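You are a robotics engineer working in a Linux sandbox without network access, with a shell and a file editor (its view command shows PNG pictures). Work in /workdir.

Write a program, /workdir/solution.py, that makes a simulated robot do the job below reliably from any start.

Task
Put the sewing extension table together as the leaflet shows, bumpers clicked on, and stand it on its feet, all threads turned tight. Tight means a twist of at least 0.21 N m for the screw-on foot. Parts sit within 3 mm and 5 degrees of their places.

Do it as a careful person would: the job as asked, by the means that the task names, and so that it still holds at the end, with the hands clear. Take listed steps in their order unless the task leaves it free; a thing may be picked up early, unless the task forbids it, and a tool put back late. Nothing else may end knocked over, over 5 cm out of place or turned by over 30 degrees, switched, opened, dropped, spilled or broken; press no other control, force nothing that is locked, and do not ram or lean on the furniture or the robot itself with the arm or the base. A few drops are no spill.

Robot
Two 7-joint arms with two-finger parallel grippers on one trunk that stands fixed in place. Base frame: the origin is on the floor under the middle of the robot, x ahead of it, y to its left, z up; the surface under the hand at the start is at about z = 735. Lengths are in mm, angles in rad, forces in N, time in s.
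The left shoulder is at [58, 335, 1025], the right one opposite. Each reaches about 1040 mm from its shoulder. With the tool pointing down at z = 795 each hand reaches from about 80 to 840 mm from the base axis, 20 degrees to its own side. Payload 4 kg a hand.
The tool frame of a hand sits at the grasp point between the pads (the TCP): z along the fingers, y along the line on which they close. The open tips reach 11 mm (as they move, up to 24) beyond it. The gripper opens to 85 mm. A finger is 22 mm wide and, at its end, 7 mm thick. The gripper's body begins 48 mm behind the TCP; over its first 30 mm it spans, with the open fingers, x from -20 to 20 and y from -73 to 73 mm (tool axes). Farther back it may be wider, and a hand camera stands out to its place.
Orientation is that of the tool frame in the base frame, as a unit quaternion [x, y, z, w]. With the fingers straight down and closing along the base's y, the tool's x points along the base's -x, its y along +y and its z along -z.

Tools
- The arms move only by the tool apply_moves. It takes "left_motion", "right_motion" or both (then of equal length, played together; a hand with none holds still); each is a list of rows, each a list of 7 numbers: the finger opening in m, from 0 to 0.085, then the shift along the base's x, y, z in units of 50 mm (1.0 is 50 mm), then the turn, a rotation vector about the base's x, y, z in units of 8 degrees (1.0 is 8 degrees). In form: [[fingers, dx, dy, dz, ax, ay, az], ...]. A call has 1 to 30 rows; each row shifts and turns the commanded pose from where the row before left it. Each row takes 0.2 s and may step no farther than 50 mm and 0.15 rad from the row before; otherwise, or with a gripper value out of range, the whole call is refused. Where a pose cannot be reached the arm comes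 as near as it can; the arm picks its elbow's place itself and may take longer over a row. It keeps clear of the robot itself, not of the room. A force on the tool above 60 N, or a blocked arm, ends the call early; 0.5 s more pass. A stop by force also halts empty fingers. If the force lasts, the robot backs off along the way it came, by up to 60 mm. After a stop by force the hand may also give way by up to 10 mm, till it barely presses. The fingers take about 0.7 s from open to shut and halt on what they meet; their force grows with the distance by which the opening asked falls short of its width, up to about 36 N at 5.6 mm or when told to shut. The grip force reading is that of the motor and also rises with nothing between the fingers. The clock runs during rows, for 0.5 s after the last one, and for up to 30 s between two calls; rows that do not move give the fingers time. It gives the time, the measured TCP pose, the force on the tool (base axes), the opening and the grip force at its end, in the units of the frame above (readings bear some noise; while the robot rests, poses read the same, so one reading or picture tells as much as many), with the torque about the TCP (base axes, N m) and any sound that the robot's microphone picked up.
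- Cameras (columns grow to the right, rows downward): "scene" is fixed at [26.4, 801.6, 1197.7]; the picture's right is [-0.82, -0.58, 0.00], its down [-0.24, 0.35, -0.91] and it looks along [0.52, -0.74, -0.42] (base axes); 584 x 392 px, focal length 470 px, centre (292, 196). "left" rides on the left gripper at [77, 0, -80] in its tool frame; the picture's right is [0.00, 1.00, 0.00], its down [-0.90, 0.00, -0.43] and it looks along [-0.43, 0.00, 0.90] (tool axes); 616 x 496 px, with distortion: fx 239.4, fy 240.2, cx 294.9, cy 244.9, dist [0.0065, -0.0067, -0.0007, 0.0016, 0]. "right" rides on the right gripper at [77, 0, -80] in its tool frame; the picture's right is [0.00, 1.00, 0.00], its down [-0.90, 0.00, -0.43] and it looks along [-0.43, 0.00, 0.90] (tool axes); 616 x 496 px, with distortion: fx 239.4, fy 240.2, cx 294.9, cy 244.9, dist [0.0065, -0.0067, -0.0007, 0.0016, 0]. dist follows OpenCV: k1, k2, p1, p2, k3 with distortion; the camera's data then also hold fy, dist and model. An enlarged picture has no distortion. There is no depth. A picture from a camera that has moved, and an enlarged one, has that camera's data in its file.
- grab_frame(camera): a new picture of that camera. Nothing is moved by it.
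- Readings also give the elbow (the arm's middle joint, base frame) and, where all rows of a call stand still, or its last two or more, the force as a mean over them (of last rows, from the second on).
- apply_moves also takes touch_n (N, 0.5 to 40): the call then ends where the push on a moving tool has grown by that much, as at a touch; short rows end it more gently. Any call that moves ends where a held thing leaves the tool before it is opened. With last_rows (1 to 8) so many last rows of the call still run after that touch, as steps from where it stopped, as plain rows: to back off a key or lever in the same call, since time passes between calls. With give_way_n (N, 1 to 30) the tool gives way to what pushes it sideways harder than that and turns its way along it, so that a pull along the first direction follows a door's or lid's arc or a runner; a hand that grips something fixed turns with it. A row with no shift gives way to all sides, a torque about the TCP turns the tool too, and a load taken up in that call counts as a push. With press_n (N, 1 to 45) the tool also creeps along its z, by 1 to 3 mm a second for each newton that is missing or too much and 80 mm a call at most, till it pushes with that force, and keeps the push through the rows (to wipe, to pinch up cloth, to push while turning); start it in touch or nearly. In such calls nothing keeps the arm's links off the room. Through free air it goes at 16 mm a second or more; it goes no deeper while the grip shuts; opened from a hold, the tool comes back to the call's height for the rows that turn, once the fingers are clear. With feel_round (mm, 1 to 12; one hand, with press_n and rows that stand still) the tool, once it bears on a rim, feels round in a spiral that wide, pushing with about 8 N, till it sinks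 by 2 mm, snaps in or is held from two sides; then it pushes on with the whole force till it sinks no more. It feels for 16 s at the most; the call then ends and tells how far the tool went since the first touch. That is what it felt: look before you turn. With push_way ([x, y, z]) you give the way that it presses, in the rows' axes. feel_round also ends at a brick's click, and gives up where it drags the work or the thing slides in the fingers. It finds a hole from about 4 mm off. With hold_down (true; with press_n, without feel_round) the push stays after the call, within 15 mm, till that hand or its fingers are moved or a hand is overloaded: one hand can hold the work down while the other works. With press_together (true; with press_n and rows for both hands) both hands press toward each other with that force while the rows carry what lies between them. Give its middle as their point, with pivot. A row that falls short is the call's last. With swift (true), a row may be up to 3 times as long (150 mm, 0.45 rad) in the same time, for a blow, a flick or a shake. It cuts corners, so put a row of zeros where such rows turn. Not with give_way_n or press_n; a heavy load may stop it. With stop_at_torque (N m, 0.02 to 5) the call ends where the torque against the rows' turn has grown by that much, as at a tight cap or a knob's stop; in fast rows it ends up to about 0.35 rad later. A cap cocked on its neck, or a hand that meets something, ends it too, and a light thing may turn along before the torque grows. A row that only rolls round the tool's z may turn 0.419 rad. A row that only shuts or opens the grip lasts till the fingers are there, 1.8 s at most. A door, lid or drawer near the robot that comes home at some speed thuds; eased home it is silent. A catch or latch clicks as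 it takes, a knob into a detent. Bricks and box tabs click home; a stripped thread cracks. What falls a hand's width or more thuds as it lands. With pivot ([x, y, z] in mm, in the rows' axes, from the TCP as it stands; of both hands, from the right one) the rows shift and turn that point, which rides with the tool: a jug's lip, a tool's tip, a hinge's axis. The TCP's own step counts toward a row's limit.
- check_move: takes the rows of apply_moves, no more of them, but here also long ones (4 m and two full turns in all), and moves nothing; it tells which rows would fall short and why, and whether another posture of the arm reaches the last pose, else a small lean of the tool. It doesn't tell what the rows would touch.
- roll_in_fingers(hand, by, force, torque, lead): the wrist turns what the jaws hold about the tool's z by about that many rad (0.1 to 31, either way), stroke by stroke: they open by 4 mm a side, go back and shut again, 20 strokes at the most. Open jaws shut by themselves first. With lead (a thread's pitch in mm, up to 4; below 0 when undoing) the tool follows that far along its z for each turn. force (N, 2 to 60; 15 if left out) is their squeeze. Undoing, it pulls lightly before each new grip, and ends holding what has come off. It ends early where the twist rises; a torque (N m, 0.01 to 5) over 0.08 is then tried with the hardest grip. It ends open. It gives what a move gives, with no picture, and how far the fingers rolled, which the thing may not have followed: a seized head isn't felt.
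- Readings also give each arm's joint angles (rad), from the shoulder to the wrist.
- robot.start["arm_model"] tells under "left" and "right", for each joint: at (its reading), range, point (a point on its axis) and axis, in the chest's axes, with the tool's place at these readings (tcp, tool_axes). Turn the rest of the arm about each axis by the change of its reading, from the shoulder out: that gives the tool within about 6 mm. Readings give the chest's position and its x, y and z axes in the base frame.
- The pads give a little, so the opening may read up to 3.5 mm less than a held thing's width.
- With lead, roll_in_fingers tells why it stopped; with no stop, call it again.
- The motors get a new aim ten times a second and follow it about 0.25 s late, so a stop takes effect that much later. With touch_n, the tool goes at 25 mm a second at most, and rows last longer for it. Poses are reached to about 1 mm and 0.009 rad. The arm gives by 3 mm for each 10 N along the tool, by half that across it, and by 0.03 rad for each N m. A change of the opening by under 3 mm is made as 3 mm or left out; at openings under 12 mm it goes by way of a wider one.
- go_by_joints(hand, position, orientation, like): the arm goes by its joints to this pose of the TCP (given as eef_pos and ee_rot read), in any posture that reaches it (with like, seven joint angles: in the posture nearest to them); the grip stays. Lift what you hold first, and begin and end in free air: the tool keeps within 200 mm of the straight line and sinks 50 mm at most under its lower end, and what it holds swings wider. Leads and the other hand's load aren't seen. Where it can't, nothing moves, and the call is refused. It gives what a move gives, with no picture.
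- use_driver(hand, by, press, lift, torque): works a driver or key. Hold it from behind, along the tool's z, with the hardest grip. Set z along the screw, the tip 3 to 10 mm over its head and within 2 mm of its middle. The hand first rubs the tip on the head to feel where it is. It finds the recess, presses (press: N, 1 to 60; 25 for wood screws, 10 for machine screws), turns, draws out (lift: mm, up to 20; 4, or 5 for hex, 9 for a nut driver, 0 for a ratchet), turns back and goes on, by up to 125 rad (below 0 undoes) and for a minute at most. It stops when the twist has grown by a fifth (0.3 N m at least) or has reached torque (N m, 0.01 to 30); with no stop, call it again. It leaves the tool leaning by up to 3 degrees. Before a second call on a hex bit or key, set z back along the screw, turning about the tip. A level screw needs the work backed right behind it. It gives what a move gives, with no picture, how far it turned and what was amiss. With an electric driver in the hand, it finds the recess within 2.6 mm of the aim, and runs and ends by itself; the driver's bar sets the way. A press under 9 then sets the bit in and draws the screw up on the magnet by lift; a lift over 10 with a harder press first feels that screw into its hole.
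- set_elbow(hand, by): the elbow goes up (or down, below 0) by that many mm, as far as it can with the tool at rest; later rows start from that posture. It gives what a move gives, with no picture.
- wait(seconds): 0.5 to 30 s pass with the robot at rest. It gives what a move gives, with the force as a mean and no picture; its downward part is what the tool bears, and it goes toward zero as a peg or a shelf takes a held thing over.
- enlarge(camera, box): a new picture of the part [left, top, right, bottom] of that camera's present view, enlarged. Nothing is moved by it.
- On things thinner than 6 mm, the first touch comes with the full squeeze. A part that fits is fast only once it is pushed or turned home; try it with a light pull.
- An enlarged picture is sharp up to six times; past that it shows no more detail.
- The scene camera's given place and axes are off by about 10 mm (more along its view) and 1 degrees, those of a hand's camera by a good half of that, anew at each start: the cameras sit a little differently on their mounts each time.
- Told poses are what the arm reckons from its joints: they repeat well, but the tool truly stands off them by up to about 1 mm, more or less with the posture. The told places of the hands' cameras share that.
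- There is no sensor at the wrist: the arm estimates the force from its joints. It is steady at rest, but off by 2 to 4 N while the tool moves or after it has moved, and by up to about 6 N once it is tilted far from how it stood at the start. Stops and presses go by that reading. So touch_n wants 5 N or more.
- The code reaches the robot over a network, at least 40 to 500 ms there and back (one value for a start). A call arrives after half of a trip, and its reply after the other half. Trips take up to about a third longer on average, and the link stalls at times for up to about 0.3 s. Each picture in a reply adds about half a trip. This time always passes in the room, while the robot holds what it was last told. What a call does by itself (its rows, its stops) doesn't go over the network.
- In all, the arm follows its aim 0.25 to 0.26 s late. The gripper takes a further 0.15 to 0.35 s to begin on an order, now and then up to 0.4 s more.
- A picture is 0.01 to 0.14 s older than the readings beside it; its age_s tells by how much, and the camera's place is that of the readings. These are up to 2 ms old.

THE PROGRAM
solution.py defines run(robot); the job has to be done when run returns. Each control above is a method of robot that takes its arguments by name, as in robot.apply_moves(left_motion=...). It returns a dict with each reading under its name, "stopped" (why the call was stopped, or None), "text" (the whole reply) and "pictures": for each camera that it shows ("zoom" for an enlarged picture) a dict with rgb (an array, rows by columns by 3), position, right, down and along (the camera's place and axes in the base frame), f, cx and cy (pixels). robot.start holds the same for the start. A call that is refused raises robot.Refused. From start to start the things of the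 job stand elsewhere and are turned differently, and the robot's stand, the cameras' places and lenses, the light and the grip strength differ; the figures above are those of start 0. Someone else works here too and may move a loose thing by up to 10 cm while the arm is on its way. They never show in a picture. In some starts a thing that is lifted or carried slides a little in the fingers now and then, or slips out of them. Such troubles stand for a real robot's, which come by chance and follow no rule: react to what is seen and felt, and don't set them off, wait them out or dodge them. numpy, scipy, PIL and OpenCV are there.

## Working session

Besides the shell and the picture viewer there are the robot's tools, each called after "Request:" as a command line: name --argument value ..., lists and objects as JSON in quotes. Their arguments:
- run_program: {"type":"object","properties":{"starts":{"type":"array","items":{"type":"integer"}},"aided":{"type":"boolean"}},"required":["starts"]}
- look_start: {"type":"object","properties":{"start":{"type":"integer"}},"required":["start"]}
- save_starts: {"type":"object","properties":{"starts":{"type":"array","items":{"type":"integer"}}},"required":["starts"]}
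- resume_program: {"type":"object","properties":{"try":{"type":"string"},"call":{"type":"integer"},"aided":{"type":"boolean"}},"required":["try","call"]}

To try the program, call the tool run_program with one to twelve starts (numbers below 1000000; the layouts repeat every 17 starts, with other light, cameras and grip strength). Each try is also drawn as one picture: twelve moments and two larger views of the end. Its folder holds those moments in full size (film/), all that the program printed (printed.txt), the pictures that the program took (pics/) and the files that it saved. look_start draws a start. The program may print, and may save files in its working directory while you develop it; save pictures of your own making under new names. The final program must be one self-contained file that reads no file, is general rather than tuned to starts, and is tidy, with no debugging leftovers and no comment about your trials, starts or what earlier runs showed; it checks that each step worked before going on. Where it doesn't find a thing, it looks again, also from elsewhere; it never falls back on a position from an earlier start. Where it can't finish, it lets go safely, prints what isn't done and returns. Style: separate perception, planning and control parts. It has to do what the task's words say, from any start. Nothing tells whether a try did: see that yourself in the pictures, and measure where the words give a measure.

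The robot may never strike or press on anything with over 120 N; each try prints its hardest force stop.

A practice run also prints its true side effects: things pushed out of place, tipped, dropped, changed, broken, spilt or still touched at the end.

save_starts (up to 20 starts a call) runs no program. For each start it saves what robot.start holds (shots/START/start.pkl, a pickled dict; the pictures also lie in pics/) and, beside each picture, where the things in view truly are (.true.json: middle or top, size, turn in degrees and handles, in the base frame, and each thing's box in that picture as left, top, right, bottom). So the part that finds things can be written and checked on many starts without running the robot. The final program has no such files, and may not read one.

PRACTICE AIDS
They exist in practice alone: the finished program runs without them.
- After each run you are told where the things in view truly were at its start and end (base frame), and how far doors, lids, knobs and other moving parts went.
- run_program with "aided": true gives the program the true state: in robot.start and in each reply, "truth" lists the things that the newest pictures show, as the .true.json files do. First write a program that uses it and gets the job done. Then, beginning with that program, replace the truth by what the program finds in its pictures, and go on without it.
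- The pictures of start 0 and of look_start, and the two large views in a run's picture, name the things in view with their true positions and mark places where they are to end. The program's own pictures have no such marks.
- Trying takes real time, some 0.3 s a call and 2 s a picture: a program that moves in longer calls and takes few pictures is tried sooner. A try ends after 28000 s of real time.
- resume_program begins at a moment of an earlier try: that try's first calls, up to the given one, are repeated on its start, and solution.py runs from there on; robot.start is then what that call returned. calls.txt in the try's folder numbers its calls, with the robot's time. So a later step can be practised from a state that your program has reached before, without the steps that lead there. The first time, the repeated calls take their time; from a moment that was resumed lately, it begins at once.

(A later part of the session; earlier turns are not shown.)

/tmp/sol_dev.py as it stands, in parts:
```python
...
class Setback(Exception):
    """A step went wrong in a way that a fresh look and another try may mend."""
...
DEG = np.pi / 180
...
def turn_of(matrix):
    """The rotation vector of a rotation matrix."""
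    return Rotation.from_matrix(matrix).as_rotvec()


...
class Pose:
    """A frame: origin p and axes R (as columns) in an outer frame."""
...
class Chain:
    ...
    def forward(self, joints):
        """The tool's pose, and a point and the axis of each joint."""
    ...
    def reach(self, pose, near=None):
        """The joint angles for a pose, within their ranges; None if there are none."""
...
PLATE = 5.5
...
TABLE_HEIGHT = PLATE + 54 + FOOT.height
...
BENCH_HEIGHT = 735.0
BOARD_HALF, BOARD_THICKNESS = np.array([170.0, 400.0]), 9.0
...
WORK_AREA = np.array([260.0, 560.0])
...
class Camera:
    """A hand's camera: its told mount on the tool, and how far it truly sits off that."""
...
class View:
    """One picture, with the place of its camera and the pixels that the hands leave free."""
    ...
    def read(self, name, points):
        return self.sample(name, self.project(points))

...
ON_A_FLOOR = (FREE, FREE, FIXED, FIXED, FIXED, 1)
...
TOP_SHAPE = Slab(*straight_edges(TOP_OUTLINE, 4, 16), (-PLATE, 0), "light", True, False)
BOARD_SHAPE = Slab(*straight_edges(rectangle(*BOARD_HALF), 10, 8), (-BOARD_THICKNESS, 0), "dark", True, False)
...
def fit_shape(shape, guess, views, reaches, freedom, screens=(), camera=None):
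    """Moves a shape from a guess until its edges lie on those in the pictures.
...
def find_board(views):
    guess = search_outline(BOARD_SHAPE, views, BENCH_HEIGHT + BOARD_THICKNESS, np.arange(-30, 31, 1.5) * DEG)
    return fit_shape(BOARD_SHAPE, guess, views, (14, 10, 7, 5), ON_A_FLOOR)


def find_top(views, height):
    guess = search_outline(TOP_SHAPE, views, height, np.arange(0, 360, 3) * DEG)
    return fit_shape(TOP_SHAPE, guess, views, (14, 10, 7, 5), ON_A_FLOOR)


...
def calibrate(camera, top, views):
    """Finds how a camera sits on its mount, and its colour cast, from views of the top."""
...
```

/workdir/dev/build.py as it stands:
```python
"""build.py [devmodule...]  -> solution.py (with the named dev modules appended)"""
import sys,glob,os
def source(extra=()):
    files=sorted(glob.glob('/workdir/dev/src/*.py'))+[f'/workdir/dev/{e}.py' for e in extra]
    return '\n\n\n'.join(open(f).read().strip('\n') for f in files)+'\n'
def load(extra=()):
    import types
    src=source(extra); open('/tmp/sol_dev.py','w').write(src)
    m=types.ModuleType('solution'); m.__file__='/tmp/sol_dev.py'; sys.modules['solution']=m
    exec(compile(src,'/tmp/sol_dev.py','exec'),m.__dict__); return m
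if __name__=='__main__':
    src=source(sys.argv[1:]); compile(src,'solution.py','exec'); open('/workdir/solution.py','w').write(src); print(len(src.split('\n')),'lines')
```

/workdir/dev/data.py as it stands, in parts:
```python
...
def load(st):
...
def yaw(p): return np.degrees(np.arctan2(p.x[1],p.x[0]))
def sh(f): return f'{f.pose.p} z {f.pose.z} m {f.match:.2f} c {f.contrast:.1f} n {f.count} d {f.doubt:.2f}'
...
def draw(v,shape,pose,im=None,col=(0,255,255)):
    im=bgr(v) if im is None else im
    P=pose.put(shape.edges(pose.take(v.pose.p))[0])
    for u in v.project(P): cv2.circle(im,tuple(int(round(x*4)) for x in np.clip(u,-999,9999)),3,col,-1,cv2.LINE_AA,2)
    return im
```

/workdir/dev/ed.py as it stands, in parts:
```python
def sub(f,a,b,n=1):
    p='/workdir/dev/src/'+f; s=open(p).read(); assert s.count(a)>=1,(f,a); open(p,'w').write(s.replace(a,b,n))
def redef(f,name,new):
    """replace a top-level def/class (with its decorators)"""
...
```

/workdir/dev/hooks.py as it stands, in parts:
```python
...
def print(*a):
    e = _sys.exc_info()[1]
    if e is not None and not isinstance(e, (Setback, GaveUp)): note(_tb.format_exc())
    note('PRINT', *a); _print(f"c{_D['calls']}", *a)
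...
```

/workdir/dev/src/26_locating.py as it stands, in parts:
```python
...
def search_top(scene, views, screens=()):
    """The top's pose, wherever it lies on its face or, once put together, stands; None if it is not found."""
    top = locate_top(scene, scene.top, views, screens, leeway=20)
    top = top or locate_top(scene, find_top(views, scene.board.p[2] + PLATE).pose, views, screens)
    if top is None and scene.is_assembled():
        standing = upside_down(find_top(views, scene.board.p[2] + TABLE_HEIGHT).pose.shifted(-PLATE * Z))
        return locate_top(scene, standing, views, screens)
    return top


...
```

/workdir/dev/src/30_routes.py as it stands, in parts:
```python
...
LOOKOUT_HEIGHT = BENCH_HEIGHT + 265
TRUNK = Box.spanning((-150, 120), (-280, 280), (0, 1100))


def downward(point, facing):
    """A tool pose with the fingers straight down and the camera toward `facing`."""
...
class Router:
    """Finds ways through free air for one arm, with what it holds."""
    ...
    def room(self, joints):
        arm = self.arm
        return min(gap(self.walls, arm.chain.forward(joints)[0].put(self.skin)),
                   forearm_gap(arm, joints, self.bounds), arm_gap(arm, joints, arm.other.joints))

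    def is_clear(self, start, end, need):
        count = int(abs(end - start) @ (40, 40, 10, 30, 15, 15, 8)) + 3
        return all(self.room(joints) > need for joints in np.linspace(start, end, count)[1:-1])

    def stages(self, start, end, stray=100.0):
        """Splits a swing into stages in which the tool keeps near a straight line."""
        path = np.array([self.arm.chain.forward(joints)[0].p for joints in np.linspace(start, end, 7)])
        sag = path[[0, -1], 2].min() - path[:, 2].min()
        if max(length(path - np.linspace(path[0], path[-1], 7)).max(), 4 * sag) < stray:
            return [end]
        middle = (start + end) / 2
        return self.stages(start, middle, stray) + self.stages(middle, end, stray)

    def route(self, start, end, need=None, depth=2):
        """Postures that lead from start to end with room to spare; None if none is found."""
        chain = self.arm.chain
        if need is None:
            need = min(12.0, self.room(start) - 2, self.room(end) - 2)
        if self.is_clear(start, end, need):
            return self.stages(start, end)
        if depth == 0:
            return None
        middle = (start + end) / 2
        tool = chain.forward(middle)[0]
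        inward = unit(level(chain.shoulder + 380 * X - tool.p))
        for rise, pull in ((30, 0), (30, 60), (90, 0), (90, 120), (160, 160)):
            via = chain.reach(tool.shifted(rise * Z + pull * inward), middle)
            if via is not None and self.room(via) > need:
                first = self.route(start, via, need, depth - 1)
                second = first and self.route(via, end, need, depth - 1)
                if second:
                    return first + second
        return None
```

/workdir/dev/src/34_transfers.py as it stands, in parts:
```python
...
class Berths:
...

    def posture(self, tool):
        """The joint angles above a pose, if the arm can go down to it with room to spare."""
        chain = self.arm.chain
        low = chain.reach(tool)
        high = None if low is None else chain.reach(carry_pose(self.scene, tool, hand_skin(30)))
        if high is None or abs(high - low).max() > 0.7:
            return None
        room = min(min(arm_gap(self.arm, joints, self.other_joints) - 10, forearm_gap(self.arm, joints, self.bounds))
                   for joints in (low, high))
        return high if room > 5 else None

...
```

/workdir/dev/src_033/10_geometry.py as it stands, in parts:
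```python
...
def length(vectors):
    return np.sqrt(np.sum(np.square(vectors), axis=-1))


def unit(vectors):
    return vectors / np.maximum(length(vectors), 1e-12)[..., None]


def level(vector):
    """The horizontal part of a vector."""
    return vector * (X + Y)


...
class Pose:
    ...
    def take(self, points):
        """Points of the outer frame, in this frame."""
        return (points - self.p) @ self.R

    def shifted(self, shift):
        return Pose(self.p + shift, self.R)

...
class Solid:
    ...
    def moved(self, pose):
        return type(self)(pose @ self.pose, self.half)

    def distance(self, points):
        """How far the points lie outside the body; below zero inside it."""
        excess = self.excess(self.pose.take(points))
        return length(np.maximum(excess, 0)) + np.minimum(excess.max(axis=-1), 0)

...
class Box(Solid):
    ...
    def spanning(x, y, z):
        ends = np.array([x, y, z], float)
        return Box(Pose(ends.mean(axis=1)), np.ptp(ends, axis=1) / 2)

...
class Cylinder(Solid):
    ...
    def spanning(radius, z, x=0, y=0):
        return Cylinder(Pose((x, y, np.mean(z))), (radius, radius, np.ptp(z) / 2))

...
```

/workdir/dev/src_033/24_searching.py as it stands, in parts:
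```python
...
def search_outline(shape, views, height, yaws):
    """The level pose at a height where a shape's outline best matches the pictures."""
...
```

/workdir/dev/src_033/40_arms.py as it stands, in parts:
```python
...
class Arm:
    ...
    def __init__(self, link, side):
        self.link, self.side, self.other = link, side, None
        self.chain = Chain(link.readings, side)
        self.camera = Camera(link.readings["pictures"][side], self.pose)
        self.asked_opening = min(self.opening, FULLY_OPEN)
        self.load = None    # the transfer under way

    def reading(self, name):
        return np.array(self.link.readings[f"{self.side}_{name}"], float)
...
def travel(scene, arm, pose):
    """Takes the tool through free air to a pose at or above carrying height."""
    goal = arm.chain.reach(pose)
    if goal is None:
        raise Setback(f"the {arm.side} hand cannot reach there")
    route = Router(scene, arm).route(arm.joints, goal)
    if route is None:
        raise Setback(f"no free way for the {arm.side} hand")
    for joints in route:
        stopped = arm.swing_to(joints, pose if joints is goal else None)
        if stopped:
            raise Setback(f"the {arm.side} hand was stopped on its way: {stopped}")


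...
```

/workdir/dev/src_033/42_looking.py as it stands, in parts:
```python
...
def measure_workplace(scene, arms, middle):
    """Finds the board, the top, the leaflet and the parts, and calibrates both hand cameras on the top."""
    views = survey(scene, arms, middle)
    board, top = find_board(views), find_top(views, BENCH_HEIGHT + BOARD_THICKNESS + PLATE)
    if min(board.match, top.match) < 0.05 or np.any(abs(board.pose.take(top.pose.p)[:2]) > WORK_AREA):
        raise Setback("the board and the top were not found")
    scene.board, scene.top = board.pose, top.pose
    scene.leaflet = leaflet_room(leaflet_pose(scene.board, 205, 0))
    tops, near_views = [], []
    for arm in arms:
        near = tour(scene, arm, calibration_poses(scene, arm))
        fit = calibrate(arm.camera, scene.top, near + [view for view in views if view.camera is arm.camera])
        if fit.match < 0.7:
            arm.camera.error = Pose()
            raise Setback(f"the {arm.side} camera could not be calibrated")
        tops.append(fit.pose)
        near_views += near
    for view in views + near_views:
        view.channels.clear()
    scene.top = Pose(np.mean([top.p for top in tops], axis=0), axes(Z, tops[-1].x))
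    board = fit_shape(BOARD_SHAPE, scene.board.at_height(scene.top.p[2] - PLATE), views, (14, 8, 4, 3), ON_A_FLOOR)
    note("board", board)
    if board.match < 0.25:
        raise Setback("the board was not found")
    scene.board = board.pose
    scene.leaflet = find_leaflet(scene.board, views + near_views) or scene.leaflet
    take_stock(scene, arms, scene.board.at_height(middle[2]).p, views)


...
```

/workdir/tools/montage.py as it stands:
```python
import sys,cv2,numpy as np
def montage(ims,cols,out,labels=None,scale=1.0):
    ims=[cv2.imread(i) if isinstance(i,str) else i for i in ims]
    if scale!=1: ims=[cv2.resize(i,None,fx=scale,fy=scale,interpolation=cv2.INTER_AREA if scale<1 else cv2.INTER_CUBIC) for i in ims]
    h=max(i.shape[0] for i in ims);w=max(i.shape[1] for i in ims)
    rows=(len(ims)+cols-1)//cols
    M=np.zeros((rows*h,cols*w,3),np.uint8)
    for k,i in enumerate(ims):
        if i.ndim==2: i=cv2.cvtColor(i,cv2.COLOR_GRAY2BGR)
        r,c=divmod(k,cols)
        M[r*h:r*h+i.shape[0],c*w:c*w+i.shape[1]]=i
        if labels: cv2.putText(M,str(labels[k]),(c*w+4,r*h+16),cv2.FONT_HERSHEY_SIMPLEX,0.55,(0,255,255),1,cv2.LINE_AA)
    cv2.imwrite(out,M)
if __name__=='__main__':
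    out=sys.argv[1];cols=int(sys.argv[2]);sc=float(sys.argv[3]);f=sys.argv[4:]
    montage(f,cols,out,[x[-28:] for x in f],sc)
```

```bash
cd /workdir; cp dev/final_035.py solution.py; cat dev/src/20_views.py; grep -n "^def calibrate" -A48 dev/src/2*.py | cut -d- -f3- ; grep -n "^def find_top" -B2 -A28 dev/src/24_searching.py; ls runs/035_start416/pics | sort -n | head -130 | grep png | tr '\n' ' '
```

```text
# ======================================================================================
# Perception: cameras and pictures
# ======================================================================================

def told_pose(picture):
    return Pose(picture["position"], axes(np.array(picture["along"]), picture["right"]))


class Lens:
    def __init__(self, picture):
        self.focal = np.array([picture["f"], picture.get("fy", picture["f"])])
        self.centre = np.array([picture["cx"], picture["cy"]]) - 0.5
        self.distortion = np.array(picture.get("dist", np.zeros(5)), float)
        self.size = np.array(picture["rgb"].shape[1::-1])

    def bend(self, flat):
        k1, k2, p1, p2, _ = self.distortion
        square = np.minimum(np.sum(flat ** 2, axis=-1, keepdims=True), 4)
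        radial = square * (k1 + k2 * square) + 2 * (flat @ (p2, p1))[..., None]
        return flat * radial + square * np.array([p2, p1])

    def project(self, points):
        flat = points[..., :2] / np.maximum(points[..., 2:], 1e-3)
        return (flat + self.bend(flat)) * self.focal + self.centre

    def rays(self, pixels):
        seen = (pixels - self.centre) / self.focal
        flat = seen - self.bend(seen - self.bend(seen))
        return np.concatenate([flat, np.ones_like(flat[..., :1])], axis=-1)


class Camera:
    """A hand's camera: its told mount on the tool, and how far it truly sits off that."""

    def __init__(self, picture, tool):
        self.lens, self.error = Lens(picture), Pose()
        self.mount, self.samples = tool.inverse() @ told_pose(picture), 1
        self.white = np.ones(3, np.float32)

    def note(self, picture, tool):
        """Averages the noise of the readings out of the told mount."""
        self.samples += 1
        mount = tool.inverse() @ told_pose(picture)
        self.mount = self.mount.shifted((mount.p - self.mount.p) / self.samples).turned(
            turn_of(mount.R @ self.mount.R.T) / self.samples)

    def pose(self, tool):
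        return tool @ self.mount @ self.error


class View:
    """One picture, with the place of its camera and the pixels that the hands leave free."""

    def __init__(self, picture, camera, opening, other_hand):
        self.rgb, self.lens, self.camera = picture["rgb"], Lens(picture), camera
        self.told, self.opening, self.other_hand = told_pose(picture), opening, other_hand
        self.channels = {}

    @property
    def pose(self):
        return self.told @ self.camera.error

    @property
    def tool(self):
        return self.told @ self.camera.mount.inverse()

    def project(self, points):
        return self.lens.project(self.pose.take(points))

    def grain(self, points):
        """The width of a pixel at these points."""
        return np.maximum(self.pose.take(points)[..., 2], 1) / self.lens.focal[0]

    def channel(self, name):
        """A one-channel picture in which things of the named tint have high values."""
        if name not in self.channels:
            self.channels[name] = self.free_pixels() if name == "free" else self.tinted(name)
        return self.channels[name]

    def tinted(self, name):
        red, green, blue = cv2.split(self.rgb.astype(np.float32) / self.camera.white)
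        grey = (red + green + blue) / 3
        if name == "red":
            return (red - np.maximum(green, blue)) / (grey + 25)
        if name == "teal":
            return (np.minimum(green, blue) - red) / (grey + 12)
        if name == "dark":
            return -np.log(grey + 10)
        return grey / 100

    def free_pixels(self):
        mask = np.ones(self.lens.size[::-1], np.uint8)
        for tool, opening in ((self.tool, self.opening), self.other_hand):
            for patch in hand_patches(round(opening)):
                is_own_housing = length(tool.put(patch) - self.told.p).min() < 25
                points = self.pose.take(tool.put(patch))
                points = points[length(points[:, :2]) < 4 * points[:, 2]]
                if len(points) > 2 and not is_own_housing:
                    cv2.fillConvexPoly(mask, cv2.convexHull(np.int32(self.lens.project(points).round())), 0)
        margin = 3 + 2 * int(self.lens.focal[0] / 150)
        return cv2.erode(mask, np.ones((margin, margin), np.uint8), borderValue=0).astype(np.float32)

    def sample(self, name, pixels):
        grid = np.clip(pixels, -9, 9999).astype(np.float32).reshape(len(pixels), -1, 2)
        border = cv2.BORDER_CONSTANT if name == "free" else cv2.BORDER_REPLICATE
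        values = cv2.remap(self.channel(name), grid, None, cv2.INTER_LINEAR, borderMode=border)
        return values.reshape(pixels.shape[:-1])

    def read(self, name, points):
        return self.sample(name, self.project(points))

    def sees(self, points):
        return self.read("free", points) > 0.99
dev/src/24_searching.py:98:def calibrate(camera, top, views):
    """Finds how a camera sits on its mount, and its colour cast, from views of the top."""
    fit = fit_shape(TOP_SHAPE, top, views, (12, 8, 5, 3, 2, 1, 1), (FREE, FREE, 3, 0.002, 0.002, 1), camera=camera)
    face, colours = fit.pose.put([(x, y, 0) for x in range(-100, 21, 20) for y in range(-60, 61, 20)]), []
    for view in views:
        columns, rows = view.project(face)[view.sees(face)].round().astype(int).T
        colours += [colour / colour.mean() for colour in view.rgb[rows, columns] if 60 < colour.max() < 245]
    if colours:
        camera.white = np.median(colours, axis=0).astype(np.float32)
    return fit


def find_spots(plan, views, tint, radius, longest, rises):
    """The points, strongest first, where the views agree on a spot of a tint and size."""
    width, span = (2 * int(size / plan.step) + 1 for size in (radius, longest))
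    disc = cv2.getStructuringElement(cv2.MORPH_ELLIPSE, (width, width)).astype(np.float32)

    def stand_out(image):
        excess = np.minimum(*(cv2.morphologyEx(image, cv2.MORPH_TOPHAT, np.ones(line, np.uint8))
                              for line in ((span, 3), (3, span))))
        return cv2.filter2D(np.tanh(excess / (5 * LEAST_CONTRAST[tint])), -1, disc / disc.sum())

    volume = np.array([plan.blend(views, tint, rise, stand_out)[0][..., 0] for rise in rises])
    strength, layer = volume.max(axis=0), volume.argmax(axis=0)
    strength = cv2.GaussianBlur(strength, (0, 0), 0.25 * radius / plan.step)
    peaks = (strength > 0.1) & (strength == ndimage.maximum_filter(strength, width + 2))
    points = plan.points[peaks] + np.array(rises)[layer[peaks], None] * Z
    return points[np.argsort(-strength[peaks])]


def resting_poses(scene, kind, point):
    """The ways in which a round part may rest near a point, each with its freedom."""
    ups = (Z,) if len(kind.solids) == 1 else (Z, -Z)
    floors = {round(scene.floor_at(point + shift), 1) for shift in 12 * circle(8)}
    for floor in floors:
        for up in ups:
            yield Pose(point, axes(up, X)).at_height(floor + kind.height / 2), (FREE, FREE, 0.5, 0.02, 0.02, FIXED)
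        for way in circle(8)[:4 * len(ups)]:
            yield Pose(point, axes(way, Z)).at_height(floor + kind.width / 2), (0.5, FREE, FREE, 1, 0.006, FIXED)
    if len(floors) > 1:
        downhill = unit(-sum(way * scene.floor_at(point + 15 * way) for way in circle(16)))
        for up in ups:
            tipped = Pose(point, axes(up, downhill)).turned(30 * DEG * np.cross(Z, downhill))
            yield tipped.at_height(np.mean(list(floors)) + 0.6 * kind.height), (FREE, FREE, 3, 0.1, 0.15, FIXED)


def merit(fit):
    return fit.match * fit.contrast ** 0.25 if fit.count > 15 else 0.0

53-
54-
55:def find_top(views, height):
56-    guess = search_outline(TOP_SHAPE, views, height, np.arange(0, 360, 3) * DEG)
57-    return fit_shape(TOP_SHAPE, guess, views, (14, 10, 7, 5), ON_A_FLOOR)
58-
59-
60-def leaflet_pose(board, setback, yaw):
61-    return board @ Pose((setback, 0, -BOARD_THICKNESS), turn(yaw * Z) @ turn(LEAFLET_LEAN * Y))
62-
63-
64-def leaflet_room(pose, left=-900, right=900):
65-    """The room that a leaflet takes up between two ends, with some to spare."""
66-    return Box.spanning((-6, 200), (left - 15, right + 15), (-100, LEAFLET_HEIGHT + 10)).moved(pose)
67-
68-
69-def find_leaflet(board, views):
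70-    """The room taken up by the leaning plane on which the views agree about a print; None if there is none."""
71-    step = 7.0
72-    ys, span = np.arange(-480, 481, step), int(LEAFLET_WIDTH / step)
73-    grid = np.stack(np.meshgrid([0.0], ys, np.arange(50, LEAFLET_HEIGHT, step), indexing="ij"), axis=-1)[0]
74-
75-    def agreement(setback, yaw):
76-        """For each place along the plane, how well the views agree over a leaflet's width."""
77-        points, total, squares, count = leaflet_pose(board, setback, yaw).put(grid), 0.0, 0.0, 0.0
78-        for view in views:
79-            pixels = view.project(points)
80-            free, image = cv2.erode(view.sample("free", pixels), np.ones((3, 3))), view.sample("dark", pixels)
81-            detail = free * np.tanh(8 * (cv2.GaussianBlur(image, (0, 0), 0.7) - cv2.GaussianBlur(image, (0, 0), 2)))
82-            total, squares, count = total + detail, squares + detail ** 2, count + free
83-        columns = ((total ** 2 - squares - 0.04 * count * (count - 1)) / (count ** 2 + 1)).mean(axis=1)
000_left.png 000_right.png 000_scene.png 006_left.png 008_left.png 010_left.png 013_left.png 016_left.png 018_left.png 023_right.png 026_right.png 028_right.png 030_right.png 033_right.png 035_right.png 040_left.png 042_left.png 045_left.png 047_left.png 050_left.png 053_left.png 055_left.png 058_left.png 062_left.png 064_left.png 066_left.png 069_left.png 072_left.png 074_left.png 078_right.png 080_right.png 083_right.png 085_right.png 087_right.png 093_left.png 095_left.png 097_left.png 100_left.png 102_left.png 105_left.png 107_left.png 109_left.png 113_left.png 115_left.png 117_left.png 120_left.png 122_left.png 124_left.png 129_right.png 131_right.png 133_right.png 135_right.png 138_right.png 140_right.png 145_left.png 147_left.png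 150_left.png 152_left.png 154_left.png 156_left.png 159_left.png 161_left.png 166_right.png 169_right.png 171_right.png 
```

```bash
cd /workdir; cat dev/src/22_fitting.py | sed -n 1,226p; sed -n 1,57p dev/src/24_searching.py
```

```text
# ======================================================================================
# Perception: fitting shapes to the edges in pictures
# ======================================================================================

FREE, FIXED = 1e3, 1e-6
PROPPED = (5, 5, 5, 0.3, 0.3, FIXED)
ON_A_FLOOR = (FREE, FREE, FIXED, FIXED, FIXED, 1)
LEAST_CONTRAST = {"light": 0.04, "dark": 0.08, "red": 0.1, "teal": 0.07}


def straight_edges(corners, step, trim):
    """Points and outward normals round an anticlockwise polygon, its corners left out."""
    corners = np.column_stack([corners, np.zeros(len(corners))])
    points, outward = [], []
    for a, b in zip(corners, np.roll(corners, -1, axis=0)):
        run = spread(trim, length(b - a) - trim, step)
        points += list(a + run[:, None] * unit(b - a))
        outward += [np.cross(unit(b - a), Z)] * len(run)
    return np.array(points), np.array(outward)


def rectangle(x, y):
    return [(-x, -y), (x, -y), (x, y), (-x, y)]


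@dataclass
class Slab:
    """A flat shape, known by the outline of the face that is turned to the camera."""

    points: np.ndarray
    outward: np.ndarray
    faces: tuple
    tint: str
    signed: bool        # whether it always has more of its tint than what lies round it
    with_walls: bool    # whether edges count that have their wall in view

    def edges(self, eye):
        """Points on the edges that show from the eye, their directions and outward normals."""
        return self.on_face(eye, self.with_walls | (np.sum((eye - self.points) * self.outward, axis=1) < 0))

    def on_face(self, eye, keep):
        face = max(self.faces) if eye[2] > np.mean(self.faces) else min(self.faces)
        return self.points[keep] + face * Z, np.cross(Z, self.outward[keep]), self.outward[keep]


class NearEdges(Slab):
    """The edges of a flat shape's face that have their wall in view, but only just."""

    def edges(self, eye):
        wall = np.ptp(self.faces) * np.sum(unit(eye - self.points) * self.outward, axis=1)
        return self.on_face(eye, (0 < wall) & (wall < 2.5))


@dataclass
class Turned:
    """A round shape made of cylinders on one axis, known by its silhouette. The first also shows against the rest."""

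    solids: list
    tint: str
    signed: bool = True

    def edges(self, eye):
        found, ring = [], circle(40)
        for solid in self.solids:
            radius, _, half = solid.half
            pieces = []
            for end in (-1, 1):
                rim = solid.pose.p + radius * ring + end * half * Z
                wall_shows = np.sum((eye - rim) * ring, axis=1) > 0
                keep = wall_shows != (end * (eye - rim)[:, 2] > 0)
                pieces.append(np.stack([rim, np.cross(Z, ring), ring + end * Z], axis=1)[keep])
            if length(level(eye)) > radius:
                aside = np.arccos(radius / length(level(eye)))
                count = int(2 * half * length(level(unit(eye))) / 2)
                heights = (np.arange(count) + 0.5) * 2 * half / max(count, 1) - half
                for normal in heading(np.arctan2(eye[1], eye[0]) + np.array([-aside, aside])):
                    side = solid.pose.p + radius * normal + heights[:, None] * Z
                    pieces.append(np.stack(np.broadcast_arrays(side, Z, normal), axis=1))
            pieces = np.vstack(pieces)
            others = [other for other in self.solids if other is not solid]
            depth = 1 if solid is self.solids[0] else 2
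            found.append(pieces[~hidden(others, eye, eye + depth * (pieces[:, 0] - eye), 0)])
        return np.vstack(found).transpose(1, 0, 2)


def brace_shape():
    points, outward = straight_edges(rectangle(140, 11), 4, 3)
    holes = [x * X + BRACE_HOLE_RADIUS * circle(16) for x in BRACE_HOLES]
    return Slab(np.vstack([points] + holes), np.vstack([outward] + [-circle(16)] * 2), (-4, 4), "light", False, True)


TOP_OUTLINE = [(-150, -110), (150, -110), (150, -45), (50, -45), (50, 45), (150, 45), (150, 110), (-150, 110)]
TOP_SHAPE = Slab(*straight_edges(TOP_OUTLINE, 4, 16), (-PLATE, 0), "light", True, False)
BOARD_SHAPE = Slab(*straight_edges(rectangle(*BOARD_HALF), 10, 8), (-BOARD_THICKNESS, 0), "dark", True, False)
SHAPES = {kind: brace_shape() if kind is BRACE else Turned(kind.solids, kind.tint) for kind in KINDS}


@dataclass
class Sightings:
    """Edges that were found in one view: each is a plane through the camera's centre."""

    view: View
    points: np.ndarray      # on the shape, in its frame
    planes: np.ndarray      # normals, in the camera's frame
    contrast: np.ndarray    # in units of the least that counts
    grain: np.ndarray
    sought: int
    swells: bool            # whether blur may have made the whole outline a pixel wider or narrower
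    play: float = 0.0       # how far the edges may truly lie from where the shape has them

    def misses(self, pose):
        misses = np.sum(self.view.pose.take(pose.put(self.points)) * self.planes, axis=1)
        if self.swells and len(misses):
            misses -= np.clip(np.mean(np.percentile(misses, (25, 50, 75))), -self.grain, self.grain)
        return misses


def sight_edges(shape, pose, view, reach, screens):
    """Looks for the shape's edges within `reach` of where its pose puts them."""
    eye = view.pose.p
    local, along, outward = shape.edges(pose.take(eye))
    points = pose.put(local)
    if len(points) == 0:
        return None
    shows = view.sees(points)
    shows[shows] = ~hidden(screens, eye, points[shows] + 2 * unit(eye - points[shows]), 1.0)
    if shows.sum() < 5:
        return None
    local, points, along, outward = local[shows], points[shows], along[shows] @ pose.R.T, outward[shows] @ pose.R.T
    pixels, grain = view.project(points), view.grain(points)
    tangent = unit(view.project(points + 0.1 * along) - pixels)
    normal = tangent[:, ::-1] * (1, -1)
    normal *= np.sign(np.sum((view.project(points + 0.1 * outward) - pixels) * normal, axis=1))[:, None]

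    step, counts = np.maximum(reach / grain / 8, 0.6), np.arange(-13, 14)
    width = np.clip(1 / grain, 1, 4)[:, None, None] * np.array([-1, -0.5, 0, 0.5, 1])
    grid = (pixels[:, None, None] + normal[:, None, None] * (step[:, None] * counts)[..., None, None]
            + tangent[:, None, None] * width[..., None])
    profile = view.sample(shape.tint, grid).mean(axis=-1)
    slope = -5 * ndimage.gaussian_filter1d(profile, 1.4, axis=1, order=1)[:, 2:-2]
    slope = slope if shape.signed else abs(slope)
    before, here, after, counts = slope[:, :-2], slope[:, 1:-1], slope[:, 2:], counts[3:-3]
    nearness = np.exp(-(counts * step[:, None] / np.maximum(reach / grain, 2)[:, None]) ** 2)
    merit = np.sqrt(np.maximum(here, 0)) * nearness * (here >= before) * (here > after)
    best = np.arange(len(merit)), merit.argmax(axis=1)
    before, here, after = before[best], here[best], after[best]
    offset = counts[best[1]] + 0.5 * (before - after) / np.minimum(before - 2 * here + after, -1e-9)
    good = (merit[best] > 0) & (here > LEAST_CONTRAST[shape.tint])
    found = (pixels + normal * (offset * step)[:, None])[good]
    planes = unit(np.cross(view.lens.rays(found), view.lens.rays(found + normal[good, ::-1] * (1, -1))))
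    contrast = here[good] / LEAST_CONTRAST[shape.tint]
    return Sightings(view, local[good], planes, contrast, grain[good], len(points), isinstance(shape, Turned))


class Assembly:
    """The top in a given attitude, known by its outline and by the legs and bumpers that are on it."""

    PLAY = {LEG: 0.7, BUMPER: 0.3}

    def __init__(self, scene, attitude):
        parts = scene.fitted()
        upper = placed(scene.upper_solids(), attitude)
        self.pieces = [(TOP_SHAPE, attitude, upper, 0.0), (NearEdges(**vars(TOP_SHAPE)), attitude, upper, 0.3)]
        for part in parts:
            if part.kind in self.PLAY:
                others = TOP_SOLIDS + [solid for other in parts if other is not part for solid in other.solids()]
                self.pieces.append((SHAPES[part.kind], attitude @ part.pose, placed(others, attitude),
                                    self.PLAY[part.kind]))

    def sight(self, pose, view, reach, screens):
        for shape, place, others, play in self.pieces:
            found = sight_edges(shape, pose @ place, view, reach, list(screens) + placed(others, pose))
            if found:
                found.points, found.play = place.put(found.points), play
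                yield found


def sight(shape, pose, views, reach, screens):
    if isinstance(shape, Assembly):
        return [found for view in views for found in shape.sight(pose, view, reach, screens)]
    return [found for found in (sight_edges(shape, pose, view, reach, screens) for view in views) if found]


@dataclass
class Fit:
    pose: Pose
    match: float = 0.0      # the share of the edges in view that were found where the pose puts them
    contrast: float = 0.0   # their mean contrast, in units of the least that counts
    count: int = 0
    doubt: float = FREE     # how loosely the edges pin down the shape's middle


def fit_shape(shape, guess, views, reaches, freedom, screens=(), camera=None):
    """Moves a shape from a guess until its edges lie on those in the pictures.

    `freedom` is how far it may shift and turn along its own axes. A camera that is given has its
    mounting error fitted too.
    """
    stiffness = np.diag(np.r_[freedom, [8, 8, 8, 0.03, 0.03, 0.03] if camera else []] ** -2.0)
    change = np.r_[np.zeros(6), np.r_[camera.error.p, turn_of(camera.error.R)] if camera else []]
    pose = guess
    for reach in reaches:
        sightings = sight(shape, pose, views, reach, screens)
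        if not sightings:
            return Fit(pose)
        for _ in range(3):
            normal, pull = stiffness.copy(), -stiffness @ change
            for s in sightings:
                eye, points, misses = s.view.pose, pose.put(s.points), s.misses(pose)
                planes = s.planes @ eye.R.T
                slopes = [planes @ guess.R, np.cross(points - pose.p, planes) @ guess.R]
                if camera:
                    slopes += [-s.planes, -np.cross(eye.take(points), s.planes)]
                slopes = np.hstack(slopes)
                weights = 0.1 / (np.maximum(reach / 5, 0.08 + 0.25 * s.grain + s.play) ** 2 + misses ** 2)
                normal += slopes.T @ (slopes * weights[:, None])
                pull -= slopes.T @ (weights * misses)
            change += np.linalg.solve(normal, pull)
            pose = guess @ Pose(change[:3], turn(change[3:6]))
            if camera:
                camera.error = Pose(change[6:9], turn(change[9:]))
    near = [abs(s.misses(pose)) < 0.45 + 0.5 * s.grain + s.play for s in sightings]
    count, sought = sum(n.sum() for n in near), sum(s.sought for s in sightings)
    contrast = sum(np.sqrt(s.contrast[n]).sum() for s, n in zip(sightings, near))
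    doubt = np.sqrt(np.linalg.eigvalsh(np.linalg.inv(normal)[:3, :3]).max())
    return Fit(pose, count / sought, (contrast / sought) ** 2, int(count), doubt)
# ======================================================================================
# Perception: searching the bench
# ======================================================================================

SOME_MERIT, GOOD_MERIT = 0.5, 0.8


class Plan:
    """A level grid over the bench, on to which pictures are laid."""

    def __init__(self, centre, half, step):
        xs, ys = (np.arange(-h, h + step / 2, step) for h in half)
        self.points = centre.put(np.stack(np.meshgrid(xs, ys, [0.0], indexing="ij"), axis=-1)[:, :, 0])
        self.centre, self.step = centre, step

    def blend(self, views, tint, rise, respond):
        """The mean response of the views at a height above the grid, and how many see each point."""
        total, count = 0.0, 0.0
        for view in views:
            pixels = view.project(self.points + rise * Z)
            free = cv2.erode(view.sample("free", pixels), np.ones((5, 5)))[..., None]
            total = total + free * np.atleast_3d(respond(view.sample(tint, pixels)))
            count = count + free
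        return total / (count + 0.5), count[..., 0]


def search_outline(shape, views, height, yaws):
    """The level pose at a height where a shape's outline best matches the pictures."""
    plan, kernel_half = Plan(Pose((480, 50, height)), (440, 720), 4.0), int(length(shape.points).max() / 4) + 2

    def rise(image):
        slopes = np.stack(np.gradient(cv2.GaussianBlur(image, (0, 0), 1.2)), axis=-1)
        return slopes / (length(slopes)[..., None] + 0.02)

    slopes = plan.blend(views, shape.tint, 0, rise)[0].astype(np.float32)
    best = (-np.inf, None)
    for yaw in yaws:
        matrix = turn(yaw * Z)
        cells = tuple(np.round(shape.points @ matrix.T / plan.step).astype(int)[:, :2].T + kernel_half)
        score = 0
        for axis in range(2):
            kernel = np.zeros((2 * kernel_half + 1,) * 2, np.float32)
            kernel[cells] = -(shape.outward @ matrix.T)[:, axis]
            score = score + cv2.filter2D(slopes[..., axis], -1, kernel, borderType=cv2.BORDER_CONSTANT)
        if score.max() > best[0]:
            best = (score.max(), Pose(plan.points[np.unravel_index(score.argmax(), score.shape)], matrix))
    return best[1]


def find_board(views):
    guess = search_outline(BOARD_SHAPE, views, BENCH_HEIGHT + BOARD_THICKNESS, np.arange(-30, 31, 1.5) * DEG)
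    return fit_shape(BOARD_SHAPE, guess, views, (14, 10, 7, 5), ON_A_FLOOR)


def find_top(views, height):
    guess = search_outline(TOP_SHAPE, views, height, np.arange(0, 360, 3) * DEG)
    return fit_shape(TOP_SHAPE, guess, views, (14, 10, 7, 5), ON_A_FLOOR)
```

```bash
cd /workdir; cat > dev/pics.py <<'EOF'
"""views from the pictures that a try saved"""
import sys,json,glob,os; sys.path.insert(0,'/workdir/dev')
from data import *
def pic(t,n):
    f=glob.glob(f'/workdir/runs/{t}/pics/{n:03d}_[lr]*.json')[0]; j=json.load(open(f)); j['rgb']=cv2.imread(f[:-4]+'png')[...,::-1].copy(); j['side']=f.split('_')[-1][:-5]; return j
def numbers(t,a,b): return sorted({n for f in glob.glob(f'/workdir/runs/{t}/pics/*_[lr]*.png') if a<=(n:=int(os.path.basename(f).split('_')[0]))<=b})
def cameras(t):
    s=pickle.load(open('/workdir/shots/0/start.pkl','rb')); out={}
    for side in ('left','right'):
        tool=Pose(s[side+'_eef_pos'],Rotation.from_quat(s[side+'_ee_rot']).as_matrix()); out[side]=Camera(s['pictures'][side],tool)
    return out
def pviews(t,a,b,cams,opening=85):
    out=[]
    for n in numbers(t,a,b):
        p=pic(t,n); v=View(p,cams[p['side']],opening,(Pose((0,0,3000)),85)); v.n=n; out.append(v)
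    return out
EOF
cat > /tmp/cal.py <<'EOF'
import sys; sys.path.insert(0,'/workdir/dev')
from pics import *
t='035_start416'
for (a,b),(c,d) in (((6,35),(40,58)),((62,87),(93,109)),((113,140),(145,161))):
    cams=cameras(t); vs=pviews(t,a,b,cams); near=pviews(t,c,d,cams)
    B,T=find_board(vs),find_top(vs,749.5)
    print('board',sh(B),yaw(B.pose)); print('top',sh(T),yaw(T.pose))
    f=calibrate(cams['left'],T.pose,near+[v for v in vs if v.camera is cams['left']]); print('cal',sh(f),yaw(f.pose),cams['left'].error.p,turn_of(cams['left'].error.R)/DEG)
    if a==6: montage([draw(v,TOP_SHAPE,f.pose) for v in near],4,'/workdir/view/v.png',[str(v.n) for v in near],0.75)
EOF
python3 /tmp/cal.py
```

```text
board [367.45 102.58 744.  ] z [ 0. -0.  1.] m 0.17 c 0.1 n 192 d 0.47 -1.6883065895208267
top [342.64 601.89 749.5 ] z [0. 0. 1.] m 0.56 c 8.7 n 367 d 0.40 0.1199142162865925
cal [347.39 613.52 735.76] z [0. 0. 1.] m 0.67 c 9.6 n 1463 d 0.20 -0.07728608300172729 [-4.29 -7.73 23.94] [-1.2   0.07  0.13]
board [366.65 100.15 744.  ] z [-0. -0.  1.] m 0.13 c 0.1 n 118 d 0.59 -1.652449623735752
top [342.52 604.54 749.5 ] z [-0.  0.  1.] m 0.50 c 6.6 n 339 d 0.43 -0.008003307227445529
cal [347.59 613.6  735.66] z [0. 0. 1.] m 0.62 c 8.0 n 1354 d 0.20 0.23838447933495224 [-6.   -7.58 24.09] [-1.18  0.5  -0.17]
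board [378.3  101.13 744.  ] z [ 0. -0.  1.] m 0.28 c 0.4 n 326 d 0.58 0.37542726272518423
top [461.24  42.51 749.5 ] z [0. 0. 1.] m 0.26 c 1.4 n 275 d 0.33 -179.795401438723
cal [460.17  42.9  750.07] z [ 0. -0.  1.] m 0.97 c 20.6 n 2011 d 0.13 179.85151866112648 [-4.43  0.01 14.95] [-0.46  0.21 -0.15]
```

```bash
cd /workdir; cat > /tmp/e.py <<'EOF'
import sys; sys.path.insert(0,'/workdir/dev')
from ed import *
# the top is sought over the board only
sub('24_searching.py','''def search_outline(shape, views, height, yaws):
    """The level pose at a height where a shape's outline best matches the pictures."""
''','''def search_outline(shape, views, height, yaws, zone):
    """The level pose at a height within a zone where a shape's outline best matches the pictures."""
''')
sub('24_searching.py','''    best = (-np.inf, None)
    for yaw in yaws:
''','''    best, in_zone = (-np.inf, None), zone.distance(plan.points) <= 0
    for yaw in yaws:
''')
sub('24_searching.py','''            score = score + cv2.filter2D(slopes[..., axis], -1, kernel, borderType=cv2.BORDER_CONSTANT)
''','''            score = score + in_zone * cv2.filter2D(slopes[..., axis], -1, kernel, borderType=cv2.BORDER_CONSTANT)
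''')
redef('24_searching.py','find_board','''
def find_board(views):
    ahead = Box.spanning((40, 920), (-670, 770), (0, 1000))
    guess = search_outline(BOARD_SHAPE, views, BENCH_HEIGHT + BOARD_THICKNESS, np.arange(-30, 31, 1.5) * DEG, ahead)
    return fit_shape(BOARD_SHAPE, guess, views, (14, 10, 7, 5), ON_A_FLOOR)
''')
redef('24_searching.py','find_top','''
def find_top(views, board, rise):
    """The top, lying level at a height above the board. The bench's own edges, farther out, look too much like it."""
    over_board = Box.spanning(*np.outer(BOARD_HALF + 40, (-1, 1)), (0, 1000)).moved(board)
    guess = search_outline(TOP_SHAPE, views, board.p[2] + rise, np.arange(0, 360, 3) * DEG, over_board)
    return fit_shape(TOP_SHAPE, guess, views, (14, 10, 7, 5), ON_A_FLOOR)
''')
sub('26_locating.py','find_top(views, scene.board.p[2] + PLATE)','find_top(views, scene.board, PLATE)')
sub('26_locating.py','find_top(views, scene.board.p[2] + TABLE_HEIGHT)','find_top(views, scene.board, TABLE_HEIGHT)')
sub('42_looking.py','''    board, top = find_board(views), find_top(views, BENCH_HEIGHT + BOARD_THICKNESS + PLATE)
    if min(board.match, top.match) < 0.05 or np.any(abs(board.pose.take(top.pose.p)[:2]) > WORK_AREA):
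''','''    board = find_board(views)
    top = find_top(views, board.pose, PLATE)
    if min(board.match, top.match) < 0.05:
''')
# routes
sub('30_routes.py','''TRUNK = Box.spanning((-150, 120), (-280, 280), (0, 1100))
''','''TRUNK = Box.spanning((-150, 120), (-280, 280), (0, 1100))
SWEEP = np.array([40, 40, 10, 30, 15, 15, 8])               # how often a swing is checked, per rad of each joint
SCATTER = np.array([0.25, 0.25, 0, 0.35, 0.15, 0.15, 0.7])  # how far a detour strays from the plain swing
''')
s=open('/workdir/dev/src/30_routes.py').read()
a=s.index('    def is_clear('); b=s.index('    def stages('); c=s.index('    def route(')
new1='''    def advance(self, start, end, need):
        """The last posture up to which there is room on a swing from start to end."""
        steps = np.linspace(start, end, int(abs(end - start) @ SWEEP) + 3)[1:]
        return [start, *itertools.takewhile(lambda joints: self.room(joints) > need, steps)][-1]

    def is_clear(self, start, end, need):
        return np.allclose(self.advance(start, end, need), end)

'''
new2='''    def plain_way(self, start, end, need, depth=2):
        """Postures from start to end that at most rise and draw in on the way; None if that will not do."""
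        if self.is_clear(start, end, need):
            return [start, end]
        if depth == 0:
            return None
        chain, middle = self.arm.chain, (start + end) / 2
        tool = chain.forward(middle)[0]
        inward = unit(level(chain.shoulder + 380 * X - tool.p))
        for rise, pull in ((30, 0), (30, 60), (90, 0), (90, 120), (160, 160)):
            via = chain.reach(tool.shifted(rise * Z + pull * inward), middle)
            if via is not None and self.room(via) > need:
                first = self.plain_way(start, via, need, depth - 1)
                second = first and self.plain_way(via, end, need, depth - 1)
                if second:
                    return first + second[1:]
        return None

    def grow(self, tree, aim, need):
        """Lengthens the nearest way of a tree toward a posture, as far as there is room. Gives where it ends."""
        way = min(tree, key=lambda way: abs(way[-1] - aim) @ SWEEP)
        tree.append(way + [self.advance(way[-1], aim, need)])
        return tree[-1][-1]

    def detour(self, start, end, need):
        """Postures from start to end, found by growing a tree of ways from either; None if these do not meet."""
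        chain, dice = self.arm.chain, np.random.default_rng(self.scene.surveys)
        forth, back = [[start]], [[end]]
        lowest = min(chain.forward(joints)[0].p[2] for joints in (start, end))
        aims = start + dice.random((400, 1)) * (end - start) + dice.normal(size=(400, 7)) * SCATTER
        aims = [aim for aim in np.clip(aims, chain.low, chain.high) if chain.forward(aim)[0].p[2] > lowest]
        for aim, (first, second) in zip(aims, itertools.cycle([(forth, back), (back, forth)])):
            meeting = self.grow(first, aim, need)
            if np.allclose(self.grow(second, meeting, need), meeting):
                return self.cut_short(forth[-1] + back[-1][-2::-1], need)
        return None

    def cut_short(self, way, need):
        """A way without the postures that it can do without."""
        if len(way) < 3:
            return way
        onward = next((i for i in range(len(way) - 1, 1, -1) if self.is_clear(way[0], way[i], need)), 1)
        return way[:1] + self.cut_short(way[onward:], need)

    def route(self, start, end):
        """Postures that lead on from start to end with room to spare; None if none are found."""
        need = min(12.0, self.room(start) - 2, self.room(end) - 2)
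        way = self.plain_way(start, end, need) or self.detour(start, end, need)
        return way and [joints for here, there in zip(way, way[1:]) for joints in self.stages(here, there)]
'''
open('/workdir/dev/src/30_routes.py','w').write(s[:a]+new1+s[b:c]+new2)
# dead ends
sub('40_arms.py','''    if goal is None:
        raise Setback(f"the {arm.side} hand cannot reach there")
    route = Router(scene, arm).route(arm.joints, goal)
    if route is None:
''','''    route = None if goal is None else Router(scene, arm).route(arm.joints, goal)
    if route is None:
        arm.dead_ends.append((pose, scene.surveys))
''')
sub('40_arms.py','''        self.load = None    # the transfer under way
''','''        self.load = None        # the transfer under way
        self.dead_ends = []     # poses to which no way was found, each with the number of surveys till then
''')
sub('34_transfers.py','''        chain = self.arm.chain
        low = chain.reach(tool)
''','''        chain = self.arm.chain
        low = None if self.is_dead_end(tool) else chain.reach(tool)
''')
sub('34_transfers.py','''    def posture(self, tool):
''','''    def is_dead_end(self, tool):
        """Whether the arm has lately found no way to a pose like this."""
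        return any(length(level(pose.p - tool.p)) < 25 and length(turn_of(pose.R @ tool.R.T)) < 0.4
                   for pose, surveys in self.arm.dead_ends if self.scene.surveys < surveys + 4)

    def posture(self, tool):
''')
EOF
python3 /tmp/e.py; grep -n "class Box" -A32 dev/src/10_geometry.py; sed -i 's/find_top(vs,749.5)/find_top(vs,find_board(vs).pose,PLATE)/' /tmp/cal.py; python3 /tmp/cal.py
```

```text
128:class Box(Solid):
129-    @staticmethod
130-    def spanning(x, y, z):
131-        ends = np.array([x, y, z], float)
132-        return Box(Pose(ends.mean(axis=1)), np.ptp(ends, axis=1) / 2)
133-
134-    def excess(self, points):
135-        return abs(points) - self.half
136-
137-    def passage(self, start, rays, half):
138-        enter, leave = crossing(start, rays, half)
139-        return enter.max(axis=-1), leave.min(axis=-1)
140-
141-    def wrap(self, points):
142-        return points
143-
144-
145-class Cylinder(Solid):
146-    @staticmethod
147-    def spanning(radius, z, x=0, y=0):
148-        return Cylinder(Pose((x, y, np.mean(z))), (radius, radius, np.ptp(z) / 2))
149-
150-    def excess(self, points):
151-        return np.stack([length(points[..., :2]), abs(points[..., 2])], axis=-1) - self.half[1:]
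152-
153-    def passage(self, start, rays, half):
154-        pace = np.maximum(length(rays[..., :2]), 1e-9)
155-        nearest = -(rays[..., :2] @ start[:2]) / pace ** 2
156-        miss = length(start[:2] + nearest[..., None] * rays[..., :2])
157-        chord = np.sqrt(np.maximum(half[0] ** 2 - miss ** 2, 0)) / pace
158-        enter, leave = crossing(start[2], rays[..., 2], half[2])
159-        return np.maximum(enter, nearest - chord), np.minimum(leave, nearest + chord)
160-
board [367.45 102.58 744.  ] z [ 0. -0.  1.] m 0.17 c 0.1 n 192 d 0.47 -1.6883065895208267
top [456.86  42.88 749.5 ] z [0. 0. 1.] m 0.16 c 0.5 n 195 d 0.37 177.63770722164284
cal [460.53  43.73 751.99] z [ 0. -0.  1.] m 0.93 c 16.5 n 595 d 1.78 179.85218614781647 [-5.02  1.34 13.48] [-0.48  0.25 -0.12]
board [366.65 100.15 744.  ] z [-0. -0.  1.] m 0.13 c 0.1 n 118 d 0.59 -1.652449623735752
top [458.59  40.28 749.5 ] z [ 0. -0.  1.] m 0.17 c 0.7 n 161 d 0.40 -177.99010900240498
cal [459.46  43.54 752.07] z [ 0. -0.  1.] m 0.94 c 19.4 n 449 d 1.85 179.78280551599502 [-3.58  1.96 13.62] [-0.37  0.15 -0.07]
board [378.3  101.13 744.  ] z [ 0. -0.  1.] m 0.28 c 0.4 n 326 d 0.58 0.37542726272518423
top [461.24  42.51 749.5 ] z [0. 0. 1.] m 0.26 c 1.4 n 275 d 0.33 -179.7954014387231
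cal [460.17  42.9  750.07] z [ 0. -0.  1.] m 0.97 c 20.6 n 2011 d 0.13 179.85151866112645 [-4.43  0.01 14.95] [-0.46  0.21 -0.15]
```

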